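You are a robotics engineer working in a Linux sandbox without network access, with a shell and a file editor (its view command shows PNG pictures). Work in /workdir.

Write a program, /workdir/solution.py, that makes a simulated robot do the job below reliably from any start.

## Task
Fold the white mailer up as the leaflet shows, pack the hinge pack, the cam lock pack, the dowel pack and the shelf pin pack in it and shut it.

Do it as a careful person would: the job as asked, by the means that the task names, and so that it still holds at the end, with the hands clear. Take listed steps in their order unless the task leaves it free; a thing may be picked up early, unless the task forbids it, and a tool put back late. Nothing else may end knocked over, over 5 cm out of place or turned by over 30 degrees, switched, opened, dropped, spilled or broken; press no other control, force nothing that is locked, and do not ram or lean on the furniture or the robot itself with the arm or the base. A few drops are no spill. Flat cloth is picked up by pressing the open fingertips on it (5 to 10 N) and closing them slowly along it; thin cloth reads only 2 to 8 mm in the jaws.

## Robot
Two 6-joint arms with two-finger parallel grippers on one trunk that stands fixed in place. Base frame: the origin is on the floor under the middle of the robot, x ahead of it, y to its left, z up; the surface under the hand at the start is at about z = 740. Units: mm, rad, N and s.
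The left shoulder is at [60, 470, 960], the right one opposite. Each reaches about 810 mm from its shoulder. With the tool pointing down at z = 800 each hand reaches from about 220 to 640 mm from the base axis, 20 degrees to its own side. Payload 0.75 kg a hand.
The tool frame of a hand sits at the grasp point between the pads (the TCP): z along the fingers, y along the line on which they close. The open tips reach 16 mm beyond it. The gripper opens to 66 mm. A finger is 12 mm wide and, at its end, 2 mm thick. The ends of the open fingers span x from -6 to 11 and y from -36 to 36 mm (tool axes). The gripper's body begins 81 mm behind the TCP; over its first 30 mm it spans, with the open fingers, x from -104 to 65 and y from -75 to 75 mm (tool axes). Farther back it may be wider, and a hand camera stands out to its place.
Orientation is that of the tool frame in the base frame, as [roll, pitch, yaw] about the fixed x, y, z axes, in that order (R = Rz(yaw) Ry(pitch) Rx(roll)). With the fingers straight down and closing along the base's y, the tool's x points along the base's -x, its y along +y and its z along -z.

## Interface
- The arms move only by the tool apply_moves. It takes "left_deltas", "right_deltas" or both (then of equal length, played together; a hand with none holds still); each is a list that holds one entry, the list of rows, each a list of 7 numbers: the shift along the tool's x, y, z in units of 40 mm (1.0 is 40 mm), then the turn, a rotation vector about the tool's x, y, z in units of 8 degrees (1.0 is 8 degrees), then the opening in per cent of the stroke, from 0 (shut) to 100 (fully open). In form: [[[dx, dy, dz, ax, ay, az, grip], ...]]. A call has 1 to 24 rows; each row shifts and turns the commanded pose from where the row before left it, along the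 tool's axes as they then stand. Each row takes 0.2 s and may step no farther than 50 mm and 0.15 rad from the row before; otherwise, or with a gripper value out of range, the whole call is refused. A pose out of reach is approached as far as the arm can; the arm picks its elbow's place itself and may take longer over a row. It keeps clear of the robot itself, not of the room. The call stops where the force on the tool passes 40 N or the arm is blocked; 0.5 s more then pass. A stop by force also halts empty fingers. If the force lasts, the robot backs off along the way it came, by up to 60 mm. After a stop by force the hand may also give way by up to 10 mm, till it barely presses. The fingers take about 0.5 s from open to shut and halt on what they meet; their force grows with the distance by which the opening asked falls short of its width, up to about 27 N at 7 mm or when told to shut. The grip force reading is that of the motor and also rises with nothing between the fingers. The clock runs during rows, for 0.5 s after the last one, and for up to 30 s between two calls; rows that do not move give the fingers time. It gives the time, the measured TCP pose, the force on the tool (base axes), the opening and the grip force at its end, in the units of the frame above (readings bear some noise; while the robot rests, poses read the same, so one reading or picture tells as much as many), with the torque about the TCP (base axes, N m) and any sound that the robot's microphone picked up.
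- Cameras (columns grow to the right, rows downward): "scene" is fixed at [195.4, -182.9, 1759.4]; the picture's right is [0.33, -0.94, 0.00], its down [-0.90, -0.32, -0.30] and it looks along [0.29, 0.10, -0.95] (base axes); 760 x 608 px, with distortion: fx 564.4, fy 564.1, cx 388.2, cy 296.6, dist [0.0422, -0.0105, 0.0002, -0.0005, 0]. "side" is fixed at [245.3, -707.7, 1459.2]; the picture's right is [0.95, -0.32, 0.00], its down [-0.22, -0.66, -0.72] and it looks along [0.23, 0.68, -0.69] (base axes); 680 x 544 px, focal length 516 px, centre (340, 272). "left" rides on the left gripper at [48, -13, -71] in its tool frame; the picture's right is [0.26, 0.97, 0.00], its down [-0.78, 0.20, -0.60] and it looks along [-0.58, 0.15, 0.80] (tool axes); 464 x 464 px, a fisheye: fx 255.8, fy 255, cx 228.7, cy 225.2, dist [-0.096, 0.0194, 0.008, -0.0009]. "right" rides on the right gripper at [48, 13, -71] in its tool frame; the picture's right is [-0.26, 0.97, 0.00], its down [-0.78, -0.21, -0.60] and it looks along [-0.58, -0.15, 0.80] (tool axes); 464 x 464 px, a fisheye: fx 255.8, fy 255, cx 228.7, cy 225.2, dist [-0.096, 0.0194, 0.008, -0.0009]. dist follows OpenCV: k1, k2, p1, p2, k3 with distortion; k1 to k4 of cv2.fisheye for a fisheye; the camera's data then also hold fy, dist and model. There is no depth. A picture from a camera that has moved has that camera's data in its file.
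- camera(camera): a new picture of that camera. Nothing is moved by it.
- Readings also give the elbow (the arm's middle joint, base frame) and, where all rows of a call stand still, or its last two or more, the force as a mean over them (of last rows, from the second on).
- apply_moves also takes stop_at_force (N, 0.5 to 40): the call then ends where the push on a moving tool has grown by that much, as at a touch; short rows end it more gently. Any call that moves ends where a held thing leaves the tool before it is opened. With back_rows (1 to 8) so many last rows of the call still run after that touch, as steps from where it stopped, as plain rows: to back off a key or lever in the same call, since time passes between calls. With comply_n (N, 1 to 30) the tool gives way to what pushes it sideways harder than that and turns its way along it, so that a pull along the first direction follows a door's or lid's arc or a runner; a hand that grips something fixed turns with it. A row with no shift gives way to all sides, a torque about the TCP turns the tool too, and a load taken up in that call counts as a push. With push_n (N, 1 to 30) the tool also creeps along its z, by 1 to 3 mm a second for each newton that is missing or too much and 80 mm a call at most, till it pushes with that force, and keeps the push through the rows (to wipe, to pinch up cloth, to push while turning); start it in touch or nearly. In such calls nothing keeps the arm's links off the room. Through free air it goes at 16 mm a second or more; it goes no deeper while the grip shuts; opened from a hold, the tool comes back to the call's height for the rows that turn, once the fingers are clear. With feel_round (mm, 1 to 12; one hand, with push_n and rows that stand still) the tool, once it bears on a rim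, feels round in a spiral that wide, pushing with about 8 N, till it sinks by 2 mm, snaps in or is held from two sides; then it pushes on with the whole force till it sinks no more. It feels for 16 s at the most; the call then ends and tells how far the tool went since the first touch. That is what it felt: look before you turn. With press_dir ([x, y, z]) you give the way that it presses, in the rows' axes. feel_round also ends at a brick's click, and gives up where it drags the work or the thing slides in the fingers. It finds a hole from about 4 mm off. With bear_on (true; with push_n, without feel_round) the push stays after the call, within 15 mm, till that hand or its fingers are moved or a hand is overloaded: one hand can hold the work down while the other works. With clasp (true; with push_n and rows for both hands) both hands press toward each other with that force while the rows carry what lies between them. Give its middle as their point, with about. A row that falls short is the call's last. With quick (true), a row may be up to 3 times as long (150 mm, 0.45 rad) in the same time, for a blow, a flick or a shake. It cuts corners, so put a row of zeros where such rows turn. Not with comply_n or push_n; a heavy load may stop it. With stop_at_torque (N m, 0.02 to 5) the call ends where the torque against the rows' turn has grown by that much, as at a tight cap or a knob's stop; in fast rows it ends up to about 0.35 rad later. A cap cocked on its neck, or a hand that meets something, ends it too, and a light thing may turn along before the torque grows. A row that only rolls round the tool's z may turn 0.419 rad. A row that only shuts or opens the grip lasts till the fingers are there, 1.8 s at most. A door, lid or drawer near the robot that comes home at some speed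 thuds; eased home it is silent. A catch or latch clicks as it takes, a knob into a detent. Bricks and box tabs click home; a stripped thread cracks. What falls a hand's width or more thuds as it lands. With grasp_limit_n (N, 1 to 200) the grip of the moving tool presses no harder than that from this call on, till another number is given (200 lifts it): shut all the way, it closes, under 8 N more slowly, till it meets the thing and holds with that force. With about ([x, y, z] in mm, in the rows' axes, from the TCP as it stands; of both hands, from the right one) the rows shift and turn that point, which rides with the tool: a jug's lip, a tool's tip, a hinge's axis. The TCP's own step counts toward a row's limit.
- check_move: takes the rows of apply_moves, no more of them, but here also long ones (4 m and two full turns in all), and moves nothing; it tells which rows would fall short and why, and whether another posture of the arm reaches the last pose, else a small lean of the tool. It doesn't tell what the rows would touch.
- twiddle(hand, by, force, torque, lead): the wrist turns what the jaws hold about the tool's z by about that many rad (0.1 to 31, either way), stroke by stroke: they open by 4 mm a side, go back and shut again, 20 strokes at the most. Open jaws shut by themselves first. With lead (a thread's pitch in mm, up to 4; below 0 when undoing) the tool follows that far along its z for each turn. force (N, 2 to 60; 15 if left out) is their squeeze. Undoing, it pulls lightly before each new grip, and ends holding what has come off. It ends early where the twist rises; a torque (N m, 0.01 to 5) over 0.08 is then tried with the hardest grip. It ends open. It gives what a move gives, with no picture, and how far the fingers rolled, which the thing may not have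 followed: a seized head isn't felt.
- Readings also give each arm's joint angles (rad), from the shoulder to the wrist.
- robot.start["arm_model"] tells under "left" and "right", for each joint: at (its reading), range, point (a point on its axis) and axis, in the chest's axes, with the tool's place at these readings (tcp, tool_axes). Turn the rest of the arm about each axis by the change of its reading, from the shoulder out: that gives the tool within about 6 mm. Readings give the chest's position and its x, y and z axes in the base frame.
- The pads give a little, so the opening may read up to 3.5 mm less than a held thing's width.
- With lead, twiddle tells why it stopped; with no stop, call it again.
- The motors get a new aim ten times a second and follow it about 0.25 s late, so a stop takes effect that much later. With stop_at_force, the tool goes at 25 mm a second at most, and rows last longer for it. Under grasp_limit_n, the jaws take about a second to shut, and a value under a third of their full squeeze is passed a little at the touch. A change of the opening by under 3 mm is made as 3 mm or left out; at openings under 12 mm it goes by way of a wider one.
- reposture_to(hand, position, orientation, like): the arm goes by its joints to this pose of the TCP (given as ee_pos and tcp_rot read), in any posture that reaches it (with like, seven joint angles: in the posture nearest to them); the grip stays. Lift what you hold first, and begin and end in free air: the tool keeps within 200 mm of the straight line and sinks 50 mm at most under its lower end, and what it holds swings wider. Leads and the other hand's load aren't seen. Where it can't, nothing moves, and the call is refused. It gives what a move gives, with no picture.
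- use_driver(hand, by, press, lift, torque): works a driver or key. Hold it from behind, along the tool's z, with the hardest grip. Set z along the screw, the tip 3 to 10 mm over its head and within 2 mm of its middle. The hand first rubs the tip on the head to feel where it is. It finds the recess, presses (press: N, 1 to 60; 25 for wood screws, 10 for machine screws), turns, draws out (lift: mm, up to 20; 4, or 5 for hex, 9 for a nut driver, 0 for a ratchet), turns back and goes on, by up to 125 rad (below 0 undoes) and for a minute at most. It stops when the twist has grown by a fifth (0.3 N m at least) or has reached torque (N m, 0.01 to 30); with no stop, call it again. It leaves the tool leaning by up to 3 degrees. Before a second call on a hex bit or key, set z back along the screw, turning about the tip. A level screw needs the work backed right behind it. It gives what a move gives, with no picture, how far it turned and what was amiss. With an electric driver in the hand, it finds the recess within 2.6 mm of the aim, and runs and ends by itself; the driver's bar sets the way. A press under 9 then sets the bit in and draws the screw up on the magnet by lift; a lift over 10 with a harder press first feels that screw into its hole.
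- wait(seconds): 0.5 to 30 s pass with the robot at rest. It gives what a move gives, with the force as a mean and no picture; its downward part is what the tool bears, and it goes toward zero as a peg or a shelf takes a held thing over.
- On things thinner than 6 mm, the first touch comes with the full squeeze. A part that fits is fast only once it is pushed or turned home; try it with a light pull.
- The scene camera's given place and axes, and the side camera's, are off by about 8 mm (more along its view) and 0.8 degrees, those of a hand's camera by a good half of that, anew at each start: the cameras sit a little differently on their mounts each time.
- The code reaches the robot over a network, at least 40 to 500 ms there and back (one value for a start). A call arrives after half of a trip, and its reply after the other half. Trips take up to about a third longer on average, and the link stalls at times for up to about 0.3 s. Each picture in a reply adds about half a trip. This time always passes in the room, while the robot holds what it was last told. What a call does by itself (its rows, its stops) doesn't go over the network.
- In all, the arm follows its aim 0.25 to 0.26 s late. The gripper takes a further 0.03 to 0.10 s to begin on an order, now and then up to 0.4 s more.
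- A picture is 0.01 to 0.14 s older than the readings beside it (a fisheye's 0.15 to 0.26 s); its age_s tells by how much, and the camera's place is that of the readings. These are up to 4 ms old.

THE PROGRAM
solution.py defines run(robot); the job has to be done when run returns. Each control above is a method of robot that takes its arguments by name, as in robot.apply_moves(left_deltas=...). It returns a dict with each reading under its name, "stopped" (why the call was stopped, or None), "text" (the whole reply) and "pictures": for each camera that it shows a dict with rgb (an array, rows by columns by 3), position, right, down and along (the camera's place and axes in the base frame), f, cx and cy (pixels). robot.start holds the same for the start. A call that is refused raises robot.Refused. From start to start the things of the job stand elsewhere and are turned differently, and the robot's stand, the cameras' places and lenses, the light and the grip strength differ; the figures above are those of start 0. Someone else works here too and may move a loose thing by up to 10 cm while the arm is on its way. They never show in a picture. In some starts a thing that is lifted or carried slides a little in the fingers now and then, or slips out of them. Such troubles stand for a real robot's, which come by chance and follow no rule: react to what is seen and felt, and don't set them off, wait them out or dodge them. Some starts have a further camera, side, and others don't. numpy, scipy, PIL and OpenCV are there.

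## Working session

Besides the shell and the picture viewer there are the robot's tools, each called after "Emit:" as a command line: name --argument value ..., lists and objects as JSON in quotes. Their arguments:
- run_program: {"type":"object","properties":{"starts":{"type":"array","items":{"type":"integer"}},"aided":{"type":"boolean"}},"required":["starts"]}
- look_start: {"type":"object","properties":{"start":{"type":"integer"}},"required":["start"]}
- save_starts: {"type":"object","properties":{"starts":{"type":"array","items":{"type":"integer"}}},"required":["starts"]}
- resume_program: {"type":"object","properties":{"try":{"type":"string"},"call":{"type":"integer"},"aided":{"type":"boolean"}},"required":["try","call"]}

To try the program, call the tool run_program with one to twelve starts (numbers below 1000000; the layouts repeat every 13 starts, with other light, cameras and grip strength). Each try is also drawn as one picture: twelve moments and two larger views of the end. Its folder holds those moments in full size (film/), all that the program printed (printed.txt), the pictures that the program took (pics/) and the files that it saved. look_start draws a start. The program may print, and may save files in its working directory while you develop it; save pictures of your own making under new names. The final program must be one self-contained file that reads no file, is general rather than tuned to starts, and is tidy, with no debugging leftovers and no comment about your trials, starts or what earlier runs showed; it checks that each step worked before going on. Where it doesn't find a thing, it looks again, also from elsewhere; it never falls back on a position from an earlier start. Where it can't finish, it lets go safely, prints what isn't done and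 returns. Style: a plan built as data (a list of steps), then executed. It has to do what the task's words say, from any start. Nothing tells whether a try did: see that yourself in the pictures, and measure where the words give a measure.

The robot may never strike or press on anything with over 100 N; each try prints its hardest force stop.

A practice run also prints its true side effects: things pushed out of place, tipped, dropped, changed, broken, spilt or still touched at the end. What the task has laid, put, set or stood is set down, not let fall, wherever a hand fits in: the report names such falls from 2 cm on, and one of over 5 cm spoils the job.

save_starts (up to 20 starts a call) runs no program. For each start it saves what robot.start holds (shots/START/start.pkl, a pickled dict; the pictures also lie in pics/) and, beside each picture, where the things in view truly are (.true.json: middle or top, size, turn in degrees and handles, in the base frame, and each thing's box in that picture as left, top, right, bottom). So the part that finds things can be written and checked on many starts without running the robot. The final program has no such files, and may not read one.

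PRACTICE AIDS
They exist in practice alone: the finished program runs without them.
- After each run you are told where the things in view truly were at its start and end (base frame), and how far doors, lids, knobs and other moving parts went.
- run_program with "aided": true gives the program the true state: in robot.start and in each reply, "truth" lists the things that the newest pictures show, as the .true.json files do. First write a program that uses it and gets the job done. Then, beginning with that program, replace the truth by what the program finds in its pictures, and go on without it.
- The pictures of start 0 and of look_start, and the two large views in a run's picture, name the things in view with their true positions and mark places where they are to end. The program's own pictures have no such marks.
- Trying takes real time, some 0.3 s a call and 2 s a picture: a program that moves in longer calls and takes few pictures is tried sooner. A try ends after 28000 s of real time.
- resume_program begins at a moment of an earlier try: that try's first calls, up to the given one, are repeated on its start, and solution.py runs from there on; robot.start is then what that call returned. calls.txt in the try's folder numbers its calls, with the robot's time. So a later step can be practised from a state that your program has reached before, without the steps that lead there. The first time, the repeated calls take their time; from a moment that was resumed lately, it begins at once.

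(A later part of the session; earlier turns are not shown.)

View /workdir/tmp/s.png

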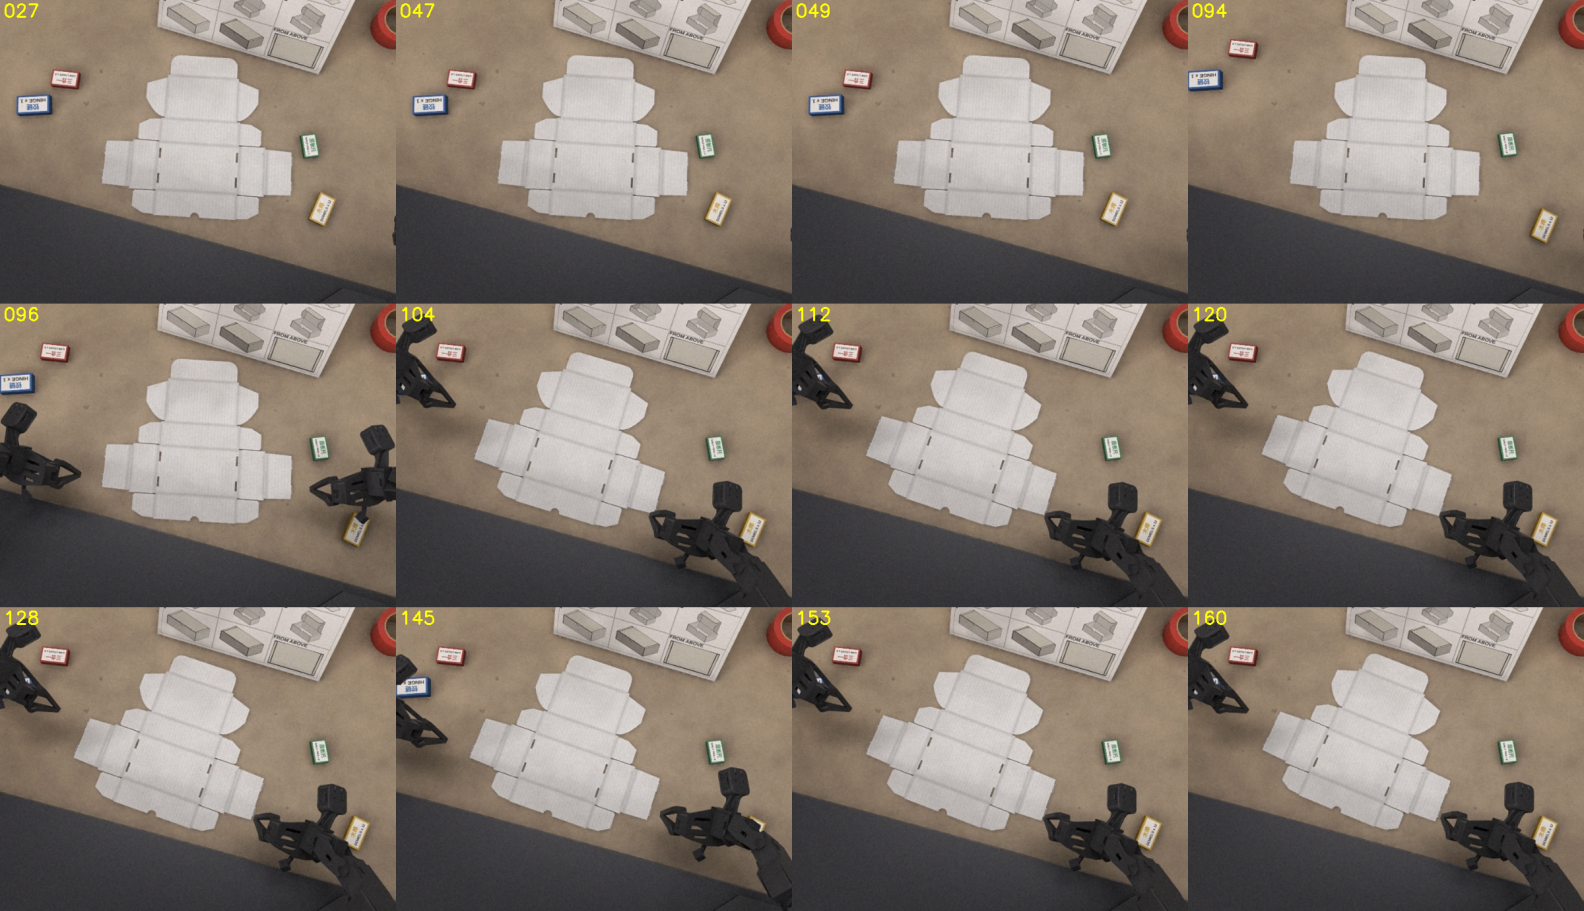

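```bash
cd /workdir; ls; wc -l solution.py dev/*.py; cat dev/carry.py
```

```text
dev
old
pics
runs
shots
solution.py
start0
tmp
  1995 solution.py
    21 dev/base.py
    12 dev/build.py
   113 dev/calib.py
    60 dev/cam.py
   257 dev/carry.py
   112 dev/devrt.py
   103 dev/dry.py
    18 dev/e1.py
    24 dev/head.py
   152 dev/job.py
   132 dev/kin.py
   105 dev/lid.py
    98 dev/mailer.py
   186 dev/motion.py
    66 dev/packs.py
   127 dev/plan.py
    19 dev/pr.py
    11 dev/show.py
   353 dev/steps.py
   191 dev/track.py
    11 dev/view.py
   116 dev/vision.py
     1 dev/whole.py
  4283 total

# ---------------------------------------------------------------- handling the packs
PACK_LEAN, PACK_BITE, CLEARLY_SEEN = 20.0, 7.0, 0.55
HAND_CORNERS = np.array([(-104, 0, -96), (65, 0, -76), (30, 77, -97), (30, -77, -97), (-30, 77, -97), (-30, -77, -97)])


def hand_for(pack):
    return 'left' if pack.y > 0 else 'right'


def corners_of(name, pack):
    length, width, _ = PACKS[name][0]
    corners = np.array([(u * length / 2, v * width / 2, 0) for u in (-1, 0, 1) for v in (-1, 1)])
    return corners @ rz(pack.yaw).T + (pack.x, pack.y, 0)


def on_blank(job, pack):
    """A pack in the blank's coordinates."""
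    p, R = job.mailer.frame()
    x, y, _ = (np.array([pack.x, pack.y, 0]) - p) @ R
    return pack._replace(x=x, y=y, yaw=pack.yaw - job.mailer.yaw)


def in_tray(job, pack):
    pack = on_blank(job, pack)
    return abs(pack.x) < 98 and abs(pack.y) < 62 and 'right inner' in job.locked


def search_packs(job, *names):
    """Looks for packs on the table, from ever new places, till each has been seen clearly."""
    found = {}
    for view in job.body.look_round():
        for name in names:
            pack = find_pack(view, name, name in job.fallen)
            if pack and not in_tray(job, pack) and (name not in found or pack.score > found[name].score):
                found[name] = pack
        if all(name in found and found[name].score > CLEARLY_SEEN for name in names):
            break
    for name in names:
        job.packs[name] = found.get(name)


def pack_grip(name, pack, yaw, lean):
    """The open jaws round a pack, with the hand camera toward one of its ends and the wrist leaning to the other.
    At the longest stretch they take it by its near end."""
    ahead = rz(yaw) @ OUT
    point = np.array([pack.x, pack.y, TABLE + pack.level + PACK_BITE]) + (18.0 if lean < -40 else 0.0) * ahead
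    return Way(point, aimed(-leaning(lean, -ahead), ahead), min(PACKS[name][0][1] + 20, 66.0), 10.0)


def ease_of(arm, way):
    """How much room (about rad) a grip and the way down to it leave to the joints' stops and the robot's platform."""
    corners = way.p + HAND_CORNERS @ way.R.T
    platform = np.min(np.maximum(corners[:, 0] - 181, corners[:, 2] - 839)) / 100
    return min(arm.room(way.p, way.R), arm.room(way.p + 70 * UP, way.R), platform, 0.3)


def choose_grip(job, name, leans):
    """The first lean at which a pack is within easy reach, and the better of its two ends."""
    pack = job.packs[name]
    arm = job.body.arms[hand_for(pack)]
    for lean in leans:
        ease, yaw = max((ease_of(arm, pack_grip(name, pack, yaw, lean)), yaw) for yaw in (pack.yaw, pack.yaw + np.pi))
        if ease > 0.05:
            return yaw, lean
    return None


def holds(job, hand, name):
    return -5 < job.body.opening(hand) - PACKS[name][0][1] < 3


def take_pack(job, name, leans):
    """Looks at a pack from just above, grips and lifts it. Gives the hand, the pack's place and the grip's lean."""
    for _ in range(4):
        pack = job.packs[name]
        choice = pack and choose_grip(job, name, leans)
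        if not choice:
            break
        hand, (yaw, lean) = hand_for(pack), choice
        above = lifted(pack_grip(name, pack, yaw, lean), 55, 15)
        job.go('over the pack', hand, job.travel(hand, above) + [above] * 2)
        seen = find_pack(job.body.look(hand), name, name in job.fallen)
        if seen is None or seen.score < 0.5:
            search_packs(job, name)
            continue
        turn = (seen.yaw - yaw + np.pi / 2) % np.pi - np.pi / 2
        job.packs[name] = seen = seen._replace(yaw=yaw + turn)
        if np.hypot(seen.x - pack.x, seen.y - pack.y) < 15 and abs(turn) < 0.25:
            around = pack_grip(name, seen, seen.yaw, lean)
            shut = around._replace(grip=0.0)
            job.go('grip', hand, [lifted(around, 30, 10), around, around] + [shut] * 4 + [lifted(shut, 12, 6)])
            if holds(job, hand, name):
                return hand, seen, lean
            job.go('off the pack', hand, [around, around, above])
    raise Mishap('the %s could not be picked up' % name)


def carry_pack(job, hand, name, origin, ways, goal):
    """Carries the held pack along the way points and sets it down. Where the way is blocked, it is put back."""
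    ways = [way._replace(grip=0.0) for way in ways]

    def set_down(way):
        shut = way._replace(grip=0.0)
        job.go('set down', hand, [lifted(shut, 8, 10), lifted(shut, 0, 3)] + [shut._replace(push=-3 * UP)] * 2)
        job.go('let go', hand, [way._replace(grip=PACKS[name][0][1] + 9)] * 3)

    try:
        job.go('carry', hand, ways, carrying=True)
    except Mishap:
        if holds(job, hand, name):
            nearest = np.argmin([np.linalg.norm(way.p - job.here(hand).p) for way in ways])
            job.go('carry back', hand, ways[nearest::-1], carrying=True)
            set_down(origin)
        else:
            job.fallen.add(name)
        raise
    if not holds(job, hand, name):
        job.fallen.add(name)
        raise Mishap('the %s slipped out of the fingers' % name)
    set_down(goal)


def in_the_way(name, pack):
    """Whether a pack lies where the blank or the hands pass low over the table."""
    x, y, _ = np.abs(corners_of(name, pack).T)
    return bool(np.any((x < 635) & (y < 292) | (np.abs(x - 335) < 50) & (y < 378)))


def free_spot(job, hand, name, lean):
    """The nearest place that is out of the way and where the held pack is easy to take again."""
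    pack, arm = job.packs[name], job.body.arms[hand]
    others = [other for key, other in job.packs.items() if key != name and other]
    spots = [Pack(x, -y * SIDE[hand], pack.yaw + turn) for x in range(280, 581, 20) for y in range(320, 481, 20)
             for turn in np.radians(np.arange(-90, 91, 30))]
    for spot in sorted(spots, key=lambda s: np.hypot(s.x - pack.x, s.y - pack.y) + 30 * abs(s.yaw - pack.yaw)):
        if (not any(in_the_way(name, spot._replace(x=spot.x + dx, y=spot.y + 10 * SIDE[hand])) for dx in (-8, 8))
                and all(np.hypot(spot.x - other.x, spot.y - other.y) > 105 for other in others)
                and ease_of(arm, pack_grip(name, spot, spot.yaw, lean)) > 0.15
                and max(ease_of(arm, pack_grip(name, spot, spot.yaw + turn, PACK_LEAN)) for turn in (0, np.pi)) > 0.25):
            return spot
    return pack


def set_aside(job, name):
    """Moves a pack to a better place on the table."""
    hand, pack, lean = take_pack(job, name, [5, PACK_LEAN, -15, 35, -30, -45])
    job.packs[name] = spot = free_spot(job, hand, name, lean)
    origin, goal = (pack_grip(name, place, place.yaw, lean) for place in (pack, spot))
    carry_pack(job, hand, name, origin, [lifted(origin, 32, 10), lifted(goal, 32, 20)], goal)
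    job.go('off the pack', hand, [lifted(job.here(hand), 55, 15)])


def lies_aside(job, name):
    return bool(job.packs[name] and not in_the_way(name, job.packs[name]) and choose_grip(job, name, [PACK_LEAN]))


def make_room(job):
    """Moves the packs that are in the way of the folding or hard to reach."""
    for name in PACKS:
        if job.packs[name] and not lies_aside(job, name):
            set_aside(job, name)


def spot_in_tray(job, hand, name):
    """The packs go in two stacks of two, each on its hand's side if there is room."""
    for side in (SIDE[hand], -SIDE[hand]):
        stack = [(key, pack) for key, pack in job.stowed.items() if pack.x * side > 0]
        if not stack:
            return Pack(side * (53 - PACKS[name][0][1] / 2), 3.0, 0.0, CARD)
        if len(stack) == 1:
            key, below = stack[0]
            return Pack(below.x, 3.0, 0.0, below.level + PACKS[key][0][2])
    raise Unfinished('there is no room in the mailer')


def slide_pack(job, pack, x, y):
    """Feels for the top of a pack that lies by a side wall and drags it away. Places are in the blank's coordinates."""
    hand, inside = 'left' if pack.x < 0 else 'right', abs(pack.x) < 98
    start = np.array([min(abs(pack.x), 78) if inside else max(abs(pack.x), 114), np.clip(pack.y, -25, 6)])
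    side, goal = job.side(hand), np.array([x * SIDE[hand], y])

    def way(place, z, pace=5.0):
        wrist = leaning(np.interp(place[1], (-25, 3), (2, PACK_LEAN)), -BACK) + (-0.2 if inside else 0.2) * OUT
        return side.way((*place, z), wrist, BACK, pace=pace, press=-UP)

    pin_wall(job, OTHER[hand])
    job.go('over the pack', hand, job.toward(hand, way(start, 95, 30)) + [way(start, 54, 10)])
    for z in range(50, 8, -3):
        job.go('feel for the pack', hand, [way(start, z)])
        if job.body.reply[hand + '_ft_force'][2] > 7:
            break
    pull = side.axes @ np.append(capped(goal - start, 5), -9)
    job.go('slide the pack', hand, [way(place, z)._replace(push=pull) for place in np.linspace(start, goal, 3)])
    job.go('off the pack', hand, [way(goal, z), way(goal, z + 14), way(goal - (0, 12), 95, 20)])
    job.let_go(OTHER[hand])


def in_tray_way(job, hand, x, y, z, pace=10.0):
    return job.side(hand).way((x * SIDE[hand], y, z), leaning(PACK_LEAN, -BACK), BACK, None, pace=pace)


def put_in_tray(job, hand, name, origin, ways):
    """Carries the held pack to its spot in the tray, sets it down and draws the hand back."""
    spot = job.spots[name]
    goal = in_tray_way(job, hand, spot.x, spot.y, spot.level + PACK_BITE)
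    carry_pack(job, hand, name, origin, ways + [lifted(goal, 12, 10)], goal)
    job.placed.add(name)
    way_out = [in_tray_way(job, hand, spot.x, -6, 68), in_tray_way(job, hand, spot.x, -13, 90, 20)]
    job.go('out of the tray', hand, way_out + job.away(hand, goal))


def settle_pack(job, name, pack):
    """A pack that has fallen into the tray is drawn toward its spot, or from there taken up and set down properly."""
    spot, hand, turn = job.spots[name], 'left' if pack.x < 0 else 'right', pack.yaw % np.pi - np.pi / 2
    if spot.level > CARD and abs(pack.x - spot.x) > 20:
        slide_pack(job, pack, np.clip(pack.x, -52, 52), spot.y)
    elif abs(pack.x - spot.x) > 10 or abs(pack.y - spot.y) > 6 + spot.level:
        slide_pack(job, pack, spot.x, spot.y)
    elif abs(turn) < 0.5:
        around = in_tray_way(job, hand, pack.x, pack.y, spot.level + PACK_BITE)
        around = around._replace(R=rz(turn) @ around.R, grip=PACKS[name][0][1] + 14)
        above = in_tray_way(job, hand, pack.x, -13, 90, 30)._replace(grip=around.grip)
        job.go('grip', hand,
               job.toward(hand, above) + [lifted(around, 30, 10), around, around] + [around._replace(grip=0.0)] * 4)
        put_in_tray(job, hand, name, around, [lifted(around, 14, 6), in_tray_way(job, hand, spot.x, -6, 68)])


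def stow_pack(job, name):
    """Takes a pack from wherever it lies, carries it low over the table and sets it in the tray."""
    job.placed.discard(name)
    if job.astray:
        return settle_pack(job, name, job.astray)
    near = job.packs[name] and on_blank(job, job.packs[name])
    if near and abs(near.x) < 215 and abs(near.y) < 100:
        slide_pack(job, near, 235 * np.sign(near.x), near.y)
        search_packs(job, name)
    if job.packs[name] and not choose_grip(job, name, [PACK_LEAN]):
        set_aside(job, name)
    hand, pack, lean = take_pack(job, name, [PACK_LEAN])
    job.spots[name] = spot = spot_in_tray(job, hand, name)
    origin, s = pack_grip(name, pack, pack.yaw, lean), SIDE[hand]
    put_in_tray(job, hand, name, origin, [lifted(origin, 47, 12)] + [in_tray_way(job, hand, *way) for way in (
        (330 * s, -22, 54, 25), (230 * s, -13, 54, 25), (200 * s, -13, 90, 20),
        (spot.x, -13, 90, 30), (spot.x, -6, 68, 12))])


def views_of_tray(job, spot):
    """Pictures of the tray: from round about, then from just above a spot in it."""
    yield from job.observe()
    for hand in HANDS:
        beside, above = (in_tray_way(job, hand, x, -25, 100, 25)._replace(grip=50.0)
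                         for x in (200 * SIDE[hand], spot.x))
        job.go('over the tray', hand, job.toward(hand, beside) + [above] * 3)
        view = job.body.look(hand)
        job.go('away', hand, job.away(hand, beside))
        yield view
```

```bash
cd /workdir; cat dev/job.py; cat dev/plan.py
```

```text
# ---------------------------------------------------------------- working round the mailer
CHISEL = np.array([(x, y, 0) for x in (-5.0, 5.0) for y in (0.0, 2.0)])
ASKEW, SQUARE = Mailer(350, 0, np.radians(-104)), Mailer(370, 0, np.radians(-90))


class Side:
    """The mailer as one hand sees it: x outward on that hand's side, y toward the lid, z above the table."""

    def __init__(self, mailer, hand):
        self.origin = np.array([mailer.x, mailer.y, TABLE])
        self.axes = rz(mailer.yaw) @ np.diag([SIDE[hand], 1.0, 1.0])

    def way(self, point, wrist, camera, grip=0.0, finger=None, pace=30.0, press=None, force=0.0):
        """Brings the finger ends, or the end of the finger on one side, to a point. With press, it is the
        corner that leads in that direction, and the hand pushes that way with the force."""
        R = aimed(-self.axes @ np.asarray(wrist, float), self.axes @ np.asarray(camera, float))
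        p, push = self.origin + self.axes @ np.asarray(point, float), np.zeros(3)
        signs = (1, -1) if finger is None else (np.sign(R[:, 1] @ self.axes @ np.asarray(finger, float)),)
        if finger is not None:
            p = p - R[:, 1] * signs[0] * grip / 2
        if press is not None:
            direction = self.axes @ unit(press)
            p = p - direction * max(np.max(CHISEL * [1, s, 1] @ R.T @ direction) for s in signs)
            push = force * direction
        return Way(p, R, grip, pace, push)

    def place_of(self, way):
        return (way.p - self.origin) @ self.axes

    def spatula(self, point, elevation, turn, pace=10.0, press=None, force=0.0):
        """The lower finger of the open hand, held flat."""
        wrist = leaning(90 - elevation, heading(turn))
        return self.way(point, wrist, np.cross(wrist, UP), 60.0, -UP, pace, press, force)


def on_panel(panel, folds, x, y, face=-1.0):
    """A point on a panel's outer (-1) or inner (1) face as a hand's side sees it, and the direction into the card."""
    shape = Mailer(0, 0, 0, folds)
    return shape.at((x, y, face * CARD / 2), panel) - TABLE * UP, shape.along(UP, panel)


class Job:
    """What is known of the mailer and the packs, and the moves that all steps share."""

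    def __init__(self, robot):
        self.body, self.mailer, self.attempt = Body(robot), None, 0
        self.locked, self.fallen, self.placed = set(), set(), set()
        self.packs, self.spots, self.stowed, self.astray = {}, {}, {}, None

    def side(self, hand):
        return Side(self.mailer, hand)

    def fold(self, name):
        return self.mailer.folds[name]

    def go_both(self, doing, ways, **options):
        try:
            self.body.move(ways, **options)
        except Mishap as mishap:
            raise Mishap('%s: %s' % (doing, mishap)) from None

    def go(self, doing, hand, ways, **options):
        self.go_both(doing, {hand: ways}, **options)

    def follow(self, doing, hand, ways):
        """Goes from way point to way point against an unknown load, making up for what the arm gives."""
        arm = self.body.arms[hand]
        try:
            for way in ways:
                self.go(doing, hand, [way])
                arm.trim = np.clip(arm.trim + 0.7 * (arm.aim - arm.reading), -0.04, 0.04)
        finally:
            arm.trim = np.zeros(6)

    def dwell(self, seconds):
        self.body.call('wait', seconds=seconds)

    def here(self, hand):
        arm = self.body.arms[hand]
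        return arm.tip(arm.aim)

    def ready(self, hand):
        """Beside the mailer, where the hand camera sees it."""
        if self.mailer and self.mailer.lies_at(SQUARE, 130, 25):
            way = self.side(hand).way((250, -30, 150), leaning(36, (1, -0.15, 0)), (0.3, -1, 0), None, pace=40)
            if self.body.arms[hand].room(way.p, way.R) > 0.05:
                return way
        return parked(hand)

    def toward(self, hand, way):
        """The way to a pose; a wrist that has far to turn does so beside the mailer."""
        arm = self.body.arms[hand]
        if np.max(np.abs(arm.joints(way.p, way.R) - arm.aim)[3:]) < 1.3:
            return [way]
        return self.away(hand, self.here(hand))[:1] + [way._replace(p=self.ready(hand).p, pace=40), way]

    def travel(self, hand, way):
        """The way to a pose above the table, over everything that lies on it."""
        now = self.here(hand)
        if np.linalg.norm(now.p - way.p) < 40 and np.linalg.norm(rlog(now.R.T @ way.R)) < 0.6:
            return [way]
        return [lifted(now, max(TABLE + 120 - now.p[2], 0)), lifted(way, max(TABLE + 120 - way.p[2], 0), 40), way]

    def away(self, hand, way):
        ready = self.ready(hand)
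        return [ready._replace(R=way.R), ready]

    def hold(self, hand, point, wrist, camera=-BACK, force=20.0, above=10.0, grip=0.0, level=CARD):
        """Pins the card to the table with the finger ends."""
        on, now = self.side(hand).way((*point, level), wrist, camera, grip, pace=5, press=-UP), self.here(hand)
        if np.any(self.body.arms[hand].push):
            way_in = [now, backed(now, 10, 10), lifted(backed(now, 10), 50), lifted(on, 60)]
        else:
            way_in = self.toward(hand, backed(on, 120, 40))
        bearing = [on._replace(push=-UP * force / 2), on._replace(push=-UP * force)]
        self.go('hold', hand, way_in + [lifted(on, above), on] + bearing)

    def let_go(self, hand):
        on = self.here(hand)
        self.go('let go', hand, [on, backed(on, 10, 10), backed(on, 120)] + self.away(hand, on))

    def retreat(self):
        """Lets go of everything and draws both hands back."""
        for hand in HANDS:
            opened = self.here(hand)._replace(grip=min(self.body.opening(hand) + 24, 66.0))
            with suppress(Mishap):
                self.go('let go', hand, [opened] * 3, squeeze=200)
        for hand in HANDS:
            on = self.here(hand)
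            for way in (backed(on, 20, 10), backed(on, 90), *self.away(hand, on)):
                with suppress(Mishap):
                    self.go('draw back', hand, [way])
            self.body.reposture(hand, self.ready(hand))

    def observe(self, hopes=None):
        """Looks at the mailer from above and from both sides. hopes: the folds worked on. Gives the pictures."""
        hopes = {**({'lid': self.fold('lid')} if self.fold('back') > 20 else {}), **(hopes or {})}
        for stand, reach, degrees in ((self.ready, 21, 8), (parked, 120, 40), (self.ready, 21, 8)):
            self.go_both('look', {hand: [stand(hand)._replace(grip=66.0)] * 3 for hand in HANDS})
            views = [self.body.look(camera) for camera in ('scene',) + HANDS]
            mailer, clarity = follow_mailer(views, self.mailer, hopes, reach, degrees, self.locked)
            if clarity >= LEAST_CLARITY:
                self.mailer = mailer
                if stand is not parked:
                    break
        else:
            raise Unfinished('the mailer cannot be made out')
        for hand, arm in self.body.arms.items():
            if arm.lost:
                self.body.reposture(hand, self.ready(hand))
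        return views


# ---------------------------------------------------------------- checking
def mailer_found(job):
    return job.mailer is not None


def packs_found(job):
    return all(job.packs.get(name) for name in PACKS)


def room_made(job):
    search_packs(job, *PACKS)
    job.observe()
    return all(lies_aside(job, name) for name in PACKS)


def folded(job, folds):
    """folds: for each crease that has been worked on, the angle to hope for and the least that will do."""
    job.observe({name: usual for name, (usual, _) in folds.items()})
    return all(least is None or job.fold(name) >= least for name, (_, least) in folds.items())


def latched(job, hand):
    """The narrow top of a rolled wall hardly shows, so the folds on both sides of it are judged together."""
    wall = [hand + part for part in (' outer', ' top', ' inner', ' front ear', ' back ear')]
    square = dict.fromkeys(wall + ['front', 'back'], 90.0)
    job.observe(square)
    if job.fold(wall[0]) < 84 or job.fold(wall[1]) + job.fold(wall[2]) < 164:
        return False
    job.mailer = job.mailer.folded(square)
    job.locked.update(square)
    return True


def stowed(job, name):
    """In the tray's shade a faint match will do, if it is where the pack was set down."""
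    if name not in job.spots:
        search_packs(job, name)
        return False
    spot, matches = job.spots[name], []

    def on_spot(pack):
        return np.hypot(*np.subtract(on_blank(job, pack), spot)[:2]) < 12

    def clear_of_walls(pack):
        return np.all(np.abs(corners_of(name, on_blank(job, pack))[:, :2] - (0, 4)) < (83, 54))

    for view in views_of_tray(job, spot):
        pack = find_pack(view, name, name in job.fallen, {CARD, spot.level})
        if pack and in_tray(job, pack):
            matches.append(pack)
            if pack.score > CLEARLY_SEEN:
                break
    best = max(matches, key=lambda pack: pack.score + 0.25 * on_spot(pack), default=None)
    if best and (name in job.placed and on_spot(best)
                 or job.attempt > 1 and best.score > CLEARLY_SEEN and clear_of_walls(best)):
        job.stowed[name], job.astray = on_blank(job, best), None
        return True
    search_packs(job, name)
    job.astray = on_blank(job, best) if best and not (job.packs[name] and job.packs[name].score > best.score) else None
    return False


# ---------------------------------------------------------------- the plan
# A step: what it does, where the mailer has to lie for it, the action and the check, each with its arguments.
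Step = namedtuple('Step', 'what place action check')
ATTEMPTS = 4
PLAN = [
    Step('find the mailer', None, (calibrate,), (mailer_found,)),
    Step('find the packs', None, (search_packs, *PACKS), (packs_found,)),
    Step('make room', None, (make_room,), (room_made,)),
    Step('raise the front wall', ASKEW, (raise_front, 'left'),
         (folded, {'front': (48, 30), 'left front ear': (18, None)})),
    Step('set the front wall upright', ASKEW, (set_front, 'left'),
         (folded, {'front': (84, 76), 'left front ear': (-18, None)})),
    Step('raise the back wall', ASKEW, (raise_back, 'right'), (folded, {'back': (82, 72), 'lid': (9, None)})),
    *[Step('turn the %s ears in' % hand, SQUARE, (turn_ears, hand),
           (folded, {hand + ' front ear': (80, 62), hand + ' back ear': (80, 62),
                     'front': (80, None), 'back': (78, None)})) for hand in HANDS],
    *[Step('roll the %s side wall' % hand, SQUARE, (roll_side, hand), (latched, hand)) for hand in HANDS],
    *[Step('pack the ' + name, SQUARE, (stow_pack, name), (stowed, name)) for name in PACKS],
    Step('fold the left wing', SQUARE, (bend_wing, 'left'), (folded, {'left wing': (95, 88)})),
    Step('fold the tuck flap', SQUARE, (bend_flap, 'right'), (folded, {'flap': (52, 42)})),
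    Step('fold the right wing', SQUARE, (bend_wing, 'right'), (folded, {'right wing': (95, 88)})),
    Step('tuck the lid in', None, (tuck_lid, 'right'), (folded, {'lid': (80, 68), 'flap': (98, None)})),
    Step('press the lid shut', None, (press_lid, 'right'), (folded, {'lid': (90, 88), 'flap': (90, None)})),
]


def has_worked(job, step):
    check, *wanted = step.check
    try:
        return check(job, *wanted)
    except Mishap:
        job.retreat()
        return check(job, *wanted)


def carry_out(job, step):
    """Tries a step till its check holds."""
    action, *arguments = step.action
    for job.attempt in range(ATTEMPTS):
        try:
            if step.place:
                bring_mailer(job, step.place)
            action(job, *arguments)
        except Mishap as mishap:
            print('Trouble while trying to %s: %s.' % (step.what, mishap))
            job.retreat()
        if has_worked(job, step):
            return
    raise Unfinished('it did not work in %d attempts' % ATTEMPTS)


def run(robot):
    """Carries out the plan. Where it cannot be finished, the hands let go and what is left is printed."""
    job = Job(robot)
    for number, step in enumerate(PLAN):
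        try:
            carry_out(job, step)
        except Exception as trouble:
            with suppress(Mishap):
                job.retreat()
            print('Could not %s: %s.' % (step.what, trouble))
            print('Not done: %s.' % '; '.join(step.what for step in PLAN[number:]))
            return
    print('The mailer is folded, packed and shut.')
```

```bash
cd /workdir; cat dev/steps.py
```

```text
# ---------------------------------------------------------------- holding and moving the mailer
def slide_blank(job, goal):
    """Drags the flat blank along the table under the fingers of both hands."""
    start, ways = job.mailer, {}
    count = int(max(np.hypot(goal.x - start.x, goal.y - start.y), 150 * abs(goal.yaw - start.yaw)) / 8) + 1
    poses = np.linspace((start.x, start.y, start.yaw), (goal.x, goal.y, goal.yaw), count + 1)
    for hand in HANDS:
        R = aimed((0.1, 0.25 * SIDE[hand], -1), (-1, 0, 0))
        points = np.array([Mailer(*pose).at((125 * SIDE[hand], 48, CARD / 2 + 1)) for pose in poses])
        drag = np.gradient(points, axis=0)
        drag *= 1.6 / np.linalg.norm(drag, axis=1, keepdims=True)
        path = [Way(p, R, 0.0, 20.0, pull - 3 * UP) for p, pull in zip(points, drag)]
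        ways[hand] = [lifted(path[0], 100, 40), lifted(path[0], 10), lifted(path[0], 0, 5),
                      path[0]._replace(push=-3 * UP), *path, path[-1], path[-1]]
    job.go_both('over the blank', {hand: path[:2] for hand, path in ways.items()})
    job.go_both('slide', {hand: path[2:] for hand, path in ways.items()})
    job.mailer = Mailer(goal.x, goal.y, goal.yaw, start.folds)
    job.go_both('off the blank', {hand: [lifted(path[-1], 0), lifted(path[-1], 10, 10), lifted(path[-1], 100)]
                                  for hand, path in ways.items()})


def front_grip(side, x, grip=0.0, wall=86.0, pivot=WALL_CREASE, tilt=0.0, rise=0.0, pace=10.0, force=0.0):
    """The jaws round the upright front wall, with the mailer tilted up about a line across it."""
    turn, line = rx(-np.radians(tilt)), pivot * BACK
    point = on_panel('front', {'front': wall}, x, -WALL_CREASE - 36, 0.0)[0] + rise * UP
    way = side.way(line + turn @ (point - line), turn @ leaning(90 - wall, -BACK), -OUT, grip, None, pace)
    return way._replace(push=-force * UP)


def under_flap(side, x):
    """The way to the front wall beneath the overhanging tuck flap."""
    return [side.way((x, y, z), leaning(lean, -BACK), -heading(turn), 32.0, pace=pace)
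            for y, z, lean, turn, pace in ((-80, 80, 22, 12, 40), (-62, 76, 24, 12, 12), (-57, 48, 16, 7, 12))]


def pinch_front(job, hand, x, wall=86.0):
    side, locked = job.side(hand), 'right inner' in job.locked
    around = front_grip(side, x, 32.0 if locked else 44.0, wall, pace=12)
    way_in = under_flap(side, x) if locked else [lifted(around, 70, 40)]
    job.go('pinch the front wall', hand, job.toward(hand, way_in[0]) + way_in[1:] + [around]
           + [around._replace(grip=20.0)] * 2 + [around._replace(grip=0.0)] * 3)


def hold_front(job, hand, x=35.0):
    """Pinches the front wall and bears down on it."""
    pinch_front(job, hand, x, 92.0)
    job.go('bear down', hand, [front_grip(job.side(hand), x, wall=92.0, force=force) for force in (7, 14)])


def off_front(job, hand):
    side, on, locked = job.side(hand), job.here(hand), 'right inner' in job.locked
    off = on._replace(grip=32.0 if locked else 40.0)
    way_out = under_flap(side, side.place_of(on)[0])[::-1] if locked else [lifted(off, 60, 20)]
    way_out += job.away(hand, way_out[-1]) if locked else [job.ready(hand)]
    job.go('off the front wall', hand, [on, on._replace(grip=14.0), off, off] + way_out)


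def pin_wall(job, hand):
    """Feels for the top of a side wall, from the outside in, and bears down on it."""
    side = job.side(hand)

    def on_top(x, z, force=0.0, pace=5.0):
        return side.way((x, -15, z), leaning(44, OUT), -BACK, pace=pace, press=-UP, force=force)

    job.go('beside the wall', hand, job.toward(hand, backed(on_top(95, 76), 60, 40)) + [on_top(95, 76, pace=15)])
    for x in (94.5, 91.0):
        job.follow('pin the wall', hand, [on_top(x, 70), on_top(x, 66), on_top(x, 61.5, 4), on_top(x, 61.5, 14)])
        if side.place_of(job.body.arms[hand].tip())[2] > 55:
            return
        job.go('off the wall', hand, [on_top(108, 50), on_top(108, 76)])
    raise Mishap('the top of the side wall was missed')


def lift_front(job, hand, pivot, degrees, x=24.0):
    """Tilts the mailer up by its pinched front wall, so that a finger gets under its flaps. Gives the way down."""
    side = job.side(hand)
    arc = [front_grip(side, x, pivot=pivot, tilt=tilt, pace=12) for tilt in np.linspace(0, degrees, 4)[1:]]
    job.go('lift the mailer', hand, arc, carrying=True)
    return arc[-2::-1] + [front_grip(side, x, rise=8), front_grip(side, x, pace=3)]


def shift_mailer(job, goal, hand='left'):
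    """Draws the mailer along the table by its front wall."""
    pinch_front(job, hand, 24.0)
    job.mailer = Mailer(goal.x, goal.y, goal.yaw, job.mailer.folds)
    job.go('set the mailer down', hand, lift_front(job, hand, WALL_CREASE, 5))
    off_front(job, hand)


def bring_mailer(job, goal):
    """Moves the mailer to where the hands can work on it, unless it lies there."""
    for _ in range(4):
        if job.mailer.lies_at(goal, 17, 7):
            return
        (slide_blank if job.fold('front') < 70 else shift_mailer)(job, goal)
        job.observe()
    raise Mishap('the mailer would not move to its place')


# ---------------------------------------------------------------- folding the tray
def catch_ear(job, hand, hover):
    """Bends a flat front ear up so that it keeps a gap beneath it: one finger presses on the wall beside it,
    the other closes on its cut edge, hovering just above the table, and the hand tilts about the first."""
    side = job.side(hand)

    def way(degrees, width=66.0, grip=66.0, push=0.0, pace=8.0):
        astride = side.way((85, -79, CARD), leaning(-degrees, OUT), -BACK, width, -OUT, pace, -UP, push)
        return astride._replace(grip=grip)

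    for level in np.degrees((hover + np.array([0, 0.8, 1.6]) - CARD) / 66):
        job.go('over the ear', hand, [lifted(way(level), 60, 40), lifted(way(level), 8), way(level, pace=4),
                                      way(level, push=7), way(level, push=14)])
        if job.body.reply[hand + '_torque'] @ np.cross(side.axes @ OUT, UP) <= 0:
            break
        job.go('off the table', hand, [way(level), lifted(way(level), 8)])
    job.go('close on the ear', hand, [way(level, 62, 52, 14)] + [way(level, 59, 52, 14)] * 4, squeeze=6)
    width = job.body.opening(hand)
    job.go('tilt', hand, [way(8, width, 52, 14, 6), way(32, width - 1, 50, 14, 12)])
    job.go('off the ear', hand, [way(32, width, 58, 4), way(32), way(32), lifted(way(16), 25, 20), lifted(way(0), 60)],
           squeeze=200)


def raise_front(job, hand):
    """Slips a finger under an ear and on under the front wall, and lifts that."""
    ear, other = hand + ' front ear', OTHER[hand]
    for hover in (0.6, 0.0, 1.2):
        if job.fold(ear) < 8:
            catch_ear(job, hand, hover)
            job.observe({ear: 16})
    if job.fold(ear) < 8:
        raise Mishap('an ear could not be lifted off the table')
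    side = job.side(hand)

    def sweep(angle, pace, force):
        point, normal = on_panel('front', {'front': angle}, 76, -103.6)
        return side.spatula(point, 35, 10, pace, normal, force)

    job.hold(other, (104, -20), leaning(25, OUT), force=15)
    job.go('under the ear', hand, [side.spatula((x, -101.6, z + job.attempt), 35, 10, pace) for x, z, pace in (
        (175, 50, 35), (158, 9, 15), (150, 5, 6), (130, 4, 6), (76, 4, 7))])
    job.hold(other, (-40, -32), leaning(30, (1, 0.5, 0)), above=25)
    job.go('lift the front wall', hand, [sweep(a, 8, 6) for a in (15, 30, 45, 60, 75, 88, 94, 94)])
    job.go('ease off', hand, [sweep(75, 12, 3), sweep(55, 12, 0), sweep(40, 12, 0), backed(sweep(40, 12, 0), 90, 20),
                              job.ready(hand)])
    job.let_go(other)


def straighten_ear(job, hand):
    """One finger holds the front wall upright while the other bends its ear back."""
    side = job.side(hand)

    def fork(y, turn, pace=8):
        return side.way((66, y, 39), UP, np.cross(heading(turn), UP), 66.0, -heading(turn), pace)

    job.go('astride the ear', hand, [lifted(fork(-108, 42), 60, 40), fork(-108, 42, 12)])
    job.go('twist', hand, [fork(-85, 36), fork(-68, 16), fork(-67, -4, 12)])
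    job.dwell(4)
    job.go('untwist', hand, [fork(-68, 16, 16), fork(-85, 30, 12), fork(-104, 36, 12), lifted(fork(-104, 36), 50)])


def set_front(job, hand):
    """Bends the front wall so far over that it springs back to upright."""
    side, wrist, upto = job.side(hand), leaning(25, OUT), 140 + 3 * job.attempt

    def over(angle, force, pace=8):
        point, normal = on_panel('front', {'front': angle}, 28, -WALL_CREASE - 47)
        return side.way(point, wrist, -OUT, pace=pace, press=normal, force=force)

    job.hold(OTHER[hand], (35, 24), leaning(28, OUT), -OUT, 22)
    if job.fold(hand + ' front ear') > 3 and job.fold('front') < 65:
        straighten_ear(job, hand)
    before = side.way((28, -114, 34), wrist, -OUT, pace=12)
    against = side.way((28, -68, 42), wrist, -OUT, pace=8, press=BACK, force=5)
    job.go('before the front wall', hand, [lifted(before, 50), before])
    job.go('push it over', hand, [against, over(105, 7), over(120, 7)])
    job.go('push it over', hand, [over(130, 7), over(upto, 7)])
    job.dwell(12)
    job.go('ease off', hand, [over(a, 0, 12) for a in (120, 100, 80)] + [backed(over(80, 0), 60), job.ready(hand)])
    job.let_go(OTHER[hand])


def raise_back(job, hand):
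    """Lifts the back wall by the lid and bends it so far over that it springs back to upright."""
    side, other, first = job.side(hand), OTHER[hand], 45

    def sweep(angle, pace, force):
        reach = np.interp(angle, (60, 120), (236, 216))
        point, normal = on_panel('lid', {'back': angle, 'lid': 4.0 * force}, 60, reach)
        return side.spatula(point, np.interp(angle, (5, 60, 100, 140), (33, 15, 15, 30)),
                            np.interp(angle, (10, 80, 140), (12, 25, 10)), pace, normal, force)

    if job.fold('back') < 22:
        pinch_front(job, other, 24.0)
        way_down = lift_front(job, other, 277, 22)
        job.go('under the lid', hand, [side.spatula((x, y, z + job.attempt), 33, 12, pace) for x, y, z, pace in (
            (140, 250, 70, 40), (105, 240, 6, 15), (62, 234, 4, 8))], carrying=True)
        job.go('set the mailer down', other, way_down)
        off_front(job, other)
        job.hold(other, (0, -15), leaning(14, (1, -0.7, 0)), BACK, 26)
        for part in ((10, 20, 30), (45, 60), (75, 86)):
            job.go('lift the back wall', hand, [sweep(a, 16, 2.2) for a in part])
        job.go('ease off', hand, [sweep(a, 25, 0) for a in (75, 60, 45, 36)])
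        job.let_go(other)
    else:
        first = min(job.fold('back') - 12, 45)
        job.go('behind the lid', hand, [backed(sweep(first, 20, 0), 130, 40), sweep(first, 20, 0)])
    job.hold(other, (178, 5), leaning(27, OUT), -OUT, 20, grip=60.0)
    job.go('push it over', hand, [sweep(a, 16, np.interp(a, (45, 90), (0, 2.4)))
                                  for a in (first, 45, 60, 75, 90, 105, 120, 133, 145)])
    job.dwell(12)
    job.go('ease off', hand, [sweep(a, 25, 0) for a in (135, 120, 105, 90, 76)]
           + [backed(sweep(76, 20, 0), 110, 30), job.ready(hand)])
    job.let_go(other)


def turn_ear(job, hand, wall):
    """Pushes an ear so far round that it springs back to square."""
    side, name, now = job.side(hand), 'right %s ear' % wall, job.fold('%s %s ear' % (hand, wall))
    end, turns = {'back': (1, (0, -10, -15, -15, -8, -8)), 'front': (-1, (-8, -8, -4, 0, 3, 3))}[wall]

    def behind(angle, force, pace=9):
        height, lean, turn, camera = (np.interp(angle, (-24, 10, 45, 75, 100, 132), values) for values in (
            (24, 24, 24, 24, 22, 15), (50, 50, 54, 54, 54, 54), turns, (225, 255, 255, 270, 270, 270)))
        point, normal = on_panel(name, {wall: 85, name: angle}, EAR_CREASE + 40, end * (WALL_CREASE + height))
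        return side.way(point, leaning(lean, heading(turn)), heading(camera), pace=pace, press=normal, force=force)

    first = behind(min(now - 12, -26), 0, 20)
    job.go('turn an ear in', hand, job.toward(hand, backed(first, 70, 40)) + [first]
           + [behind(a, 2.4) for a in (0, 25, 50, 75, 100, 116, 132 + 3 * job.attempt)])
    job.dwell(6)
    job.go('ease off', hand, [behind(a, 0, 16) for a in (110, 85, 60)] + [backed(behind(60, 0), 70)])


def turn_ears(job, hand):
    job.hold(OTHER[hand], (25, -8), leaning(13, (1, -0.8, 0)), BACK)
    for wall in ('back', 'front'):
        if job.fold('%s %s ear' % (hand, wall)) < 72:
            turn_ear(job, hand, wall)
    job.go('away', hand, [job.ready(hand)])
    job.let_go(OTHER[hand])


def raise_side(job, hand):
    """Lifts a side flap off the table. The other hand is left holding the front wall upright."""
    side, other = job.side(hand), OTHER[hand]
    upright = [front_grip(job.side(other), 52.0, wall=91, force=force) for force in (0, 6, 12)]

    def sweep(angle, pace, force):
        point, normal = on_panel('right outer', {'right outer': angle}, 200, -30)
        return side.spatula(point, 33, 0, pace, normal, force)

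    pinch_front(job, other, 52.0)
    if job.fold(hand + ' outer') > 36:
        job.go('bear down', other, upright)
        return
    way_down = lift_front(job, other, WALL_CREASE, 10, 52.0)
    job.go('under the side flap', hand, [side.spatula((x, -38, z + job.attempt), 33, 0, pace) for x, z, pace in (
        (260, 70, 40), (240, 8, 15), (200, 7, 8))], carrying=True)
    job.go('set the mailer down', other, way_down + upright)
    job.go('lift the side flap', hand, [sweep(a, 12, 3) for a in (15, 30, 45, 60, 75, 92)])
    job.dwell(4)
    job.go('ease off', hand, [sweep(a, 20, 0) for a in (75, 60, 40)]
           + [backed(sweep(40, 20, 0), 40, 20), job.ready(hand)])


def roll_over(job, hand):
    """The inner finger takes the side flap up and over the ears. If it is half rolled, the outer one stands it up."""
    side = job.side(hand)

    def over(outer, apex, reach, lean, force, grip=50.0, stroke=0.0):
        top = min(0.75 * apex, 86)
        folds = {'right outer': outer, 'right top': top, 'right inner': apex - top}
        point, normal = on_panel('right inner', folds, INNER_CREASE + reach, -8)
        way = side.way(point, leaning(lean, OUT) - 0.2 * BACK, BACK, grip, -OUT, 6, normal, force)
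        return way._replace(push=way.push + side.axes @ Mailer(0, 0, 0, folds).along(OUT, 'right inner') * stroke)

    def against(x, z, lean, grip=46.0, force=0.0):
        return side.way((x, -8, z), leaning(lean, OUT) - 0.2 * BACK, BACK, grip, OUT, 6, -OUT, force)

    if job.fold(hand + ' top') < 25:
        behind = over(26, 0, 40, 12, 0)._replace(pace=20)
        way_in = [lifted(behind, 70), behind]
        way_up = [over(48, 0, 36, 14, 0), over(70, 5, 32, 16, 1.5), over(90, 15, 28, 18, 4), over(90, 40, 24, 18, 6),
                  over(90, 65, 22, 18, 7, stroke=1)]
    else:
        way_in = [lifted(against(156, 43, 12), 70, 40), against(152, 43, 18)]
        way_up = [against(130, 43, 19, 46, 2), against(114, 44, 19, 42, 2), against(101, 49, 18, 32, 2)]
    job.go('behind the side flap', hand, job.toward(hand, way_in[0]) + way_in[1:])
    job.go('roll', hand, way_up[:3])
    job.go('roll', hand, way_up[3:] + [over(90, 90, 24, 16, 7, 46, 3)])


def stand_back_up(job, hand):
    """Pushes the lid forward till the back wall stands upright, so that the rolled wall can pass it."""
    side = job.side(hand)

    def behind(y, z, pace):
        return side.way((60, y, z), leaning(35, OUT), -BACK, pace=pace)

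    job.go('stand the back wall up', hand,
           [behind(110, 250, 30), behind(110, 200, 20), behind(75, 200, 10), behind(30, 200, 6)])
    job.go('off the lid', hand, [behind(90, 200, 10), behind(90, 260, 20), job.ready(hand)])


def latch_side(job, hand):
    """The jaws squeeze the rolled wall shut and stroke it down till its tabs click home."""
    side, clicks = job.side(hand), job.body.clicks

    def astride(z, grip, width, force=0.0, lean=0.0):
        way = side.way((100.5 - width / 2, -8, z), leaning(lean, OUT) - 0.2 * BACK, BACK, grip, pace=5)
        return way._replace(push=-force * UP)

    def squeeze(z):
        return [astride(z, 34, 34), astride(z, 26, 26), astride(z, 0, 20), astride(z, 0, 14)] + [astride(z, 0, 10)] * 4

    def on_top(x, z, force=0.0, pace=5.0):
        return side.way((x, -12, z), leaning(22, -BACK), OUT, pace=pace, press=-UP, force=force)

    job.go('down the inner wall', hand,
           [astride(46, 42, 42, 5, 8), astride(30, 42, 42, 4, 2), astride(18, 42, 42, 2)] + [astride(13, 42, 42)] * 2)
    job.go('squeeze', hand, squeeze(13))
    if job.body.opening(hand) > 11.5:
        job.go('squeeze', hand, [astride(13, 34, 26)] * 2 + squeeze(7))
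    for top in (13, 34):
        if top > 13:
            job.go('up the wall', hand, [astride(top, 22, 16)] + [astride(top, 0, 10)] * 4)
        job.go('stroke', hand, [astride(top, 0, 10)] * 2 + [astride(top - 2, 0, 10, 5), astride(8, 0, 10, 9)]
               + [astride(4, 0, 10, 9)] * 2, squeeze=7)
        felt = side.place_of(job.body.arms[hand].tip())[0] - 3.0
        job.go('open', hand, [astride(6, 22, 16)] * 3, squeeze=200)
        if job.body.clicks > clicks:
            break
    else:
        job.go('off the wall', hand, [astride(7, 66, 60)] * 3 + [backed(astride(7, 66, 60), 100, 10)])
        raise Mishap('the tabs did not click')
    job.go('off the wall', hand, [astride(7, 36, 22)] * 2 + [backed(astride(7, 36, 22), 80, 15)])
    job.go('over the wall', hand, [on_top(felt, 90, pace=20)])
    for x in (felt, felt - 3.5):
        job.follow('press the wall home', hand,
                   [on_top(x, 72, pace=10), on_top(x, 63), on_top(x, 61.5, 10), on_top(x, 61.5, 22)])
        job.go('off the wall', hand, [on_top(x, 62), on_top(x, 72)])
    job.go('away', hand, [on_top(x, 120, pace=30), job.ready(hand)])


def roll_side(job, hand):
    """Rolls a side flap over the ears into a double wall."""
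    other = OTHER[hand]
    raise_side(job, hand)
    roll_over(job, hand)
    off_front(job, other)
    if not job.locked:
        stand_back_up(job, other)
    latch_side(job, hand)
```

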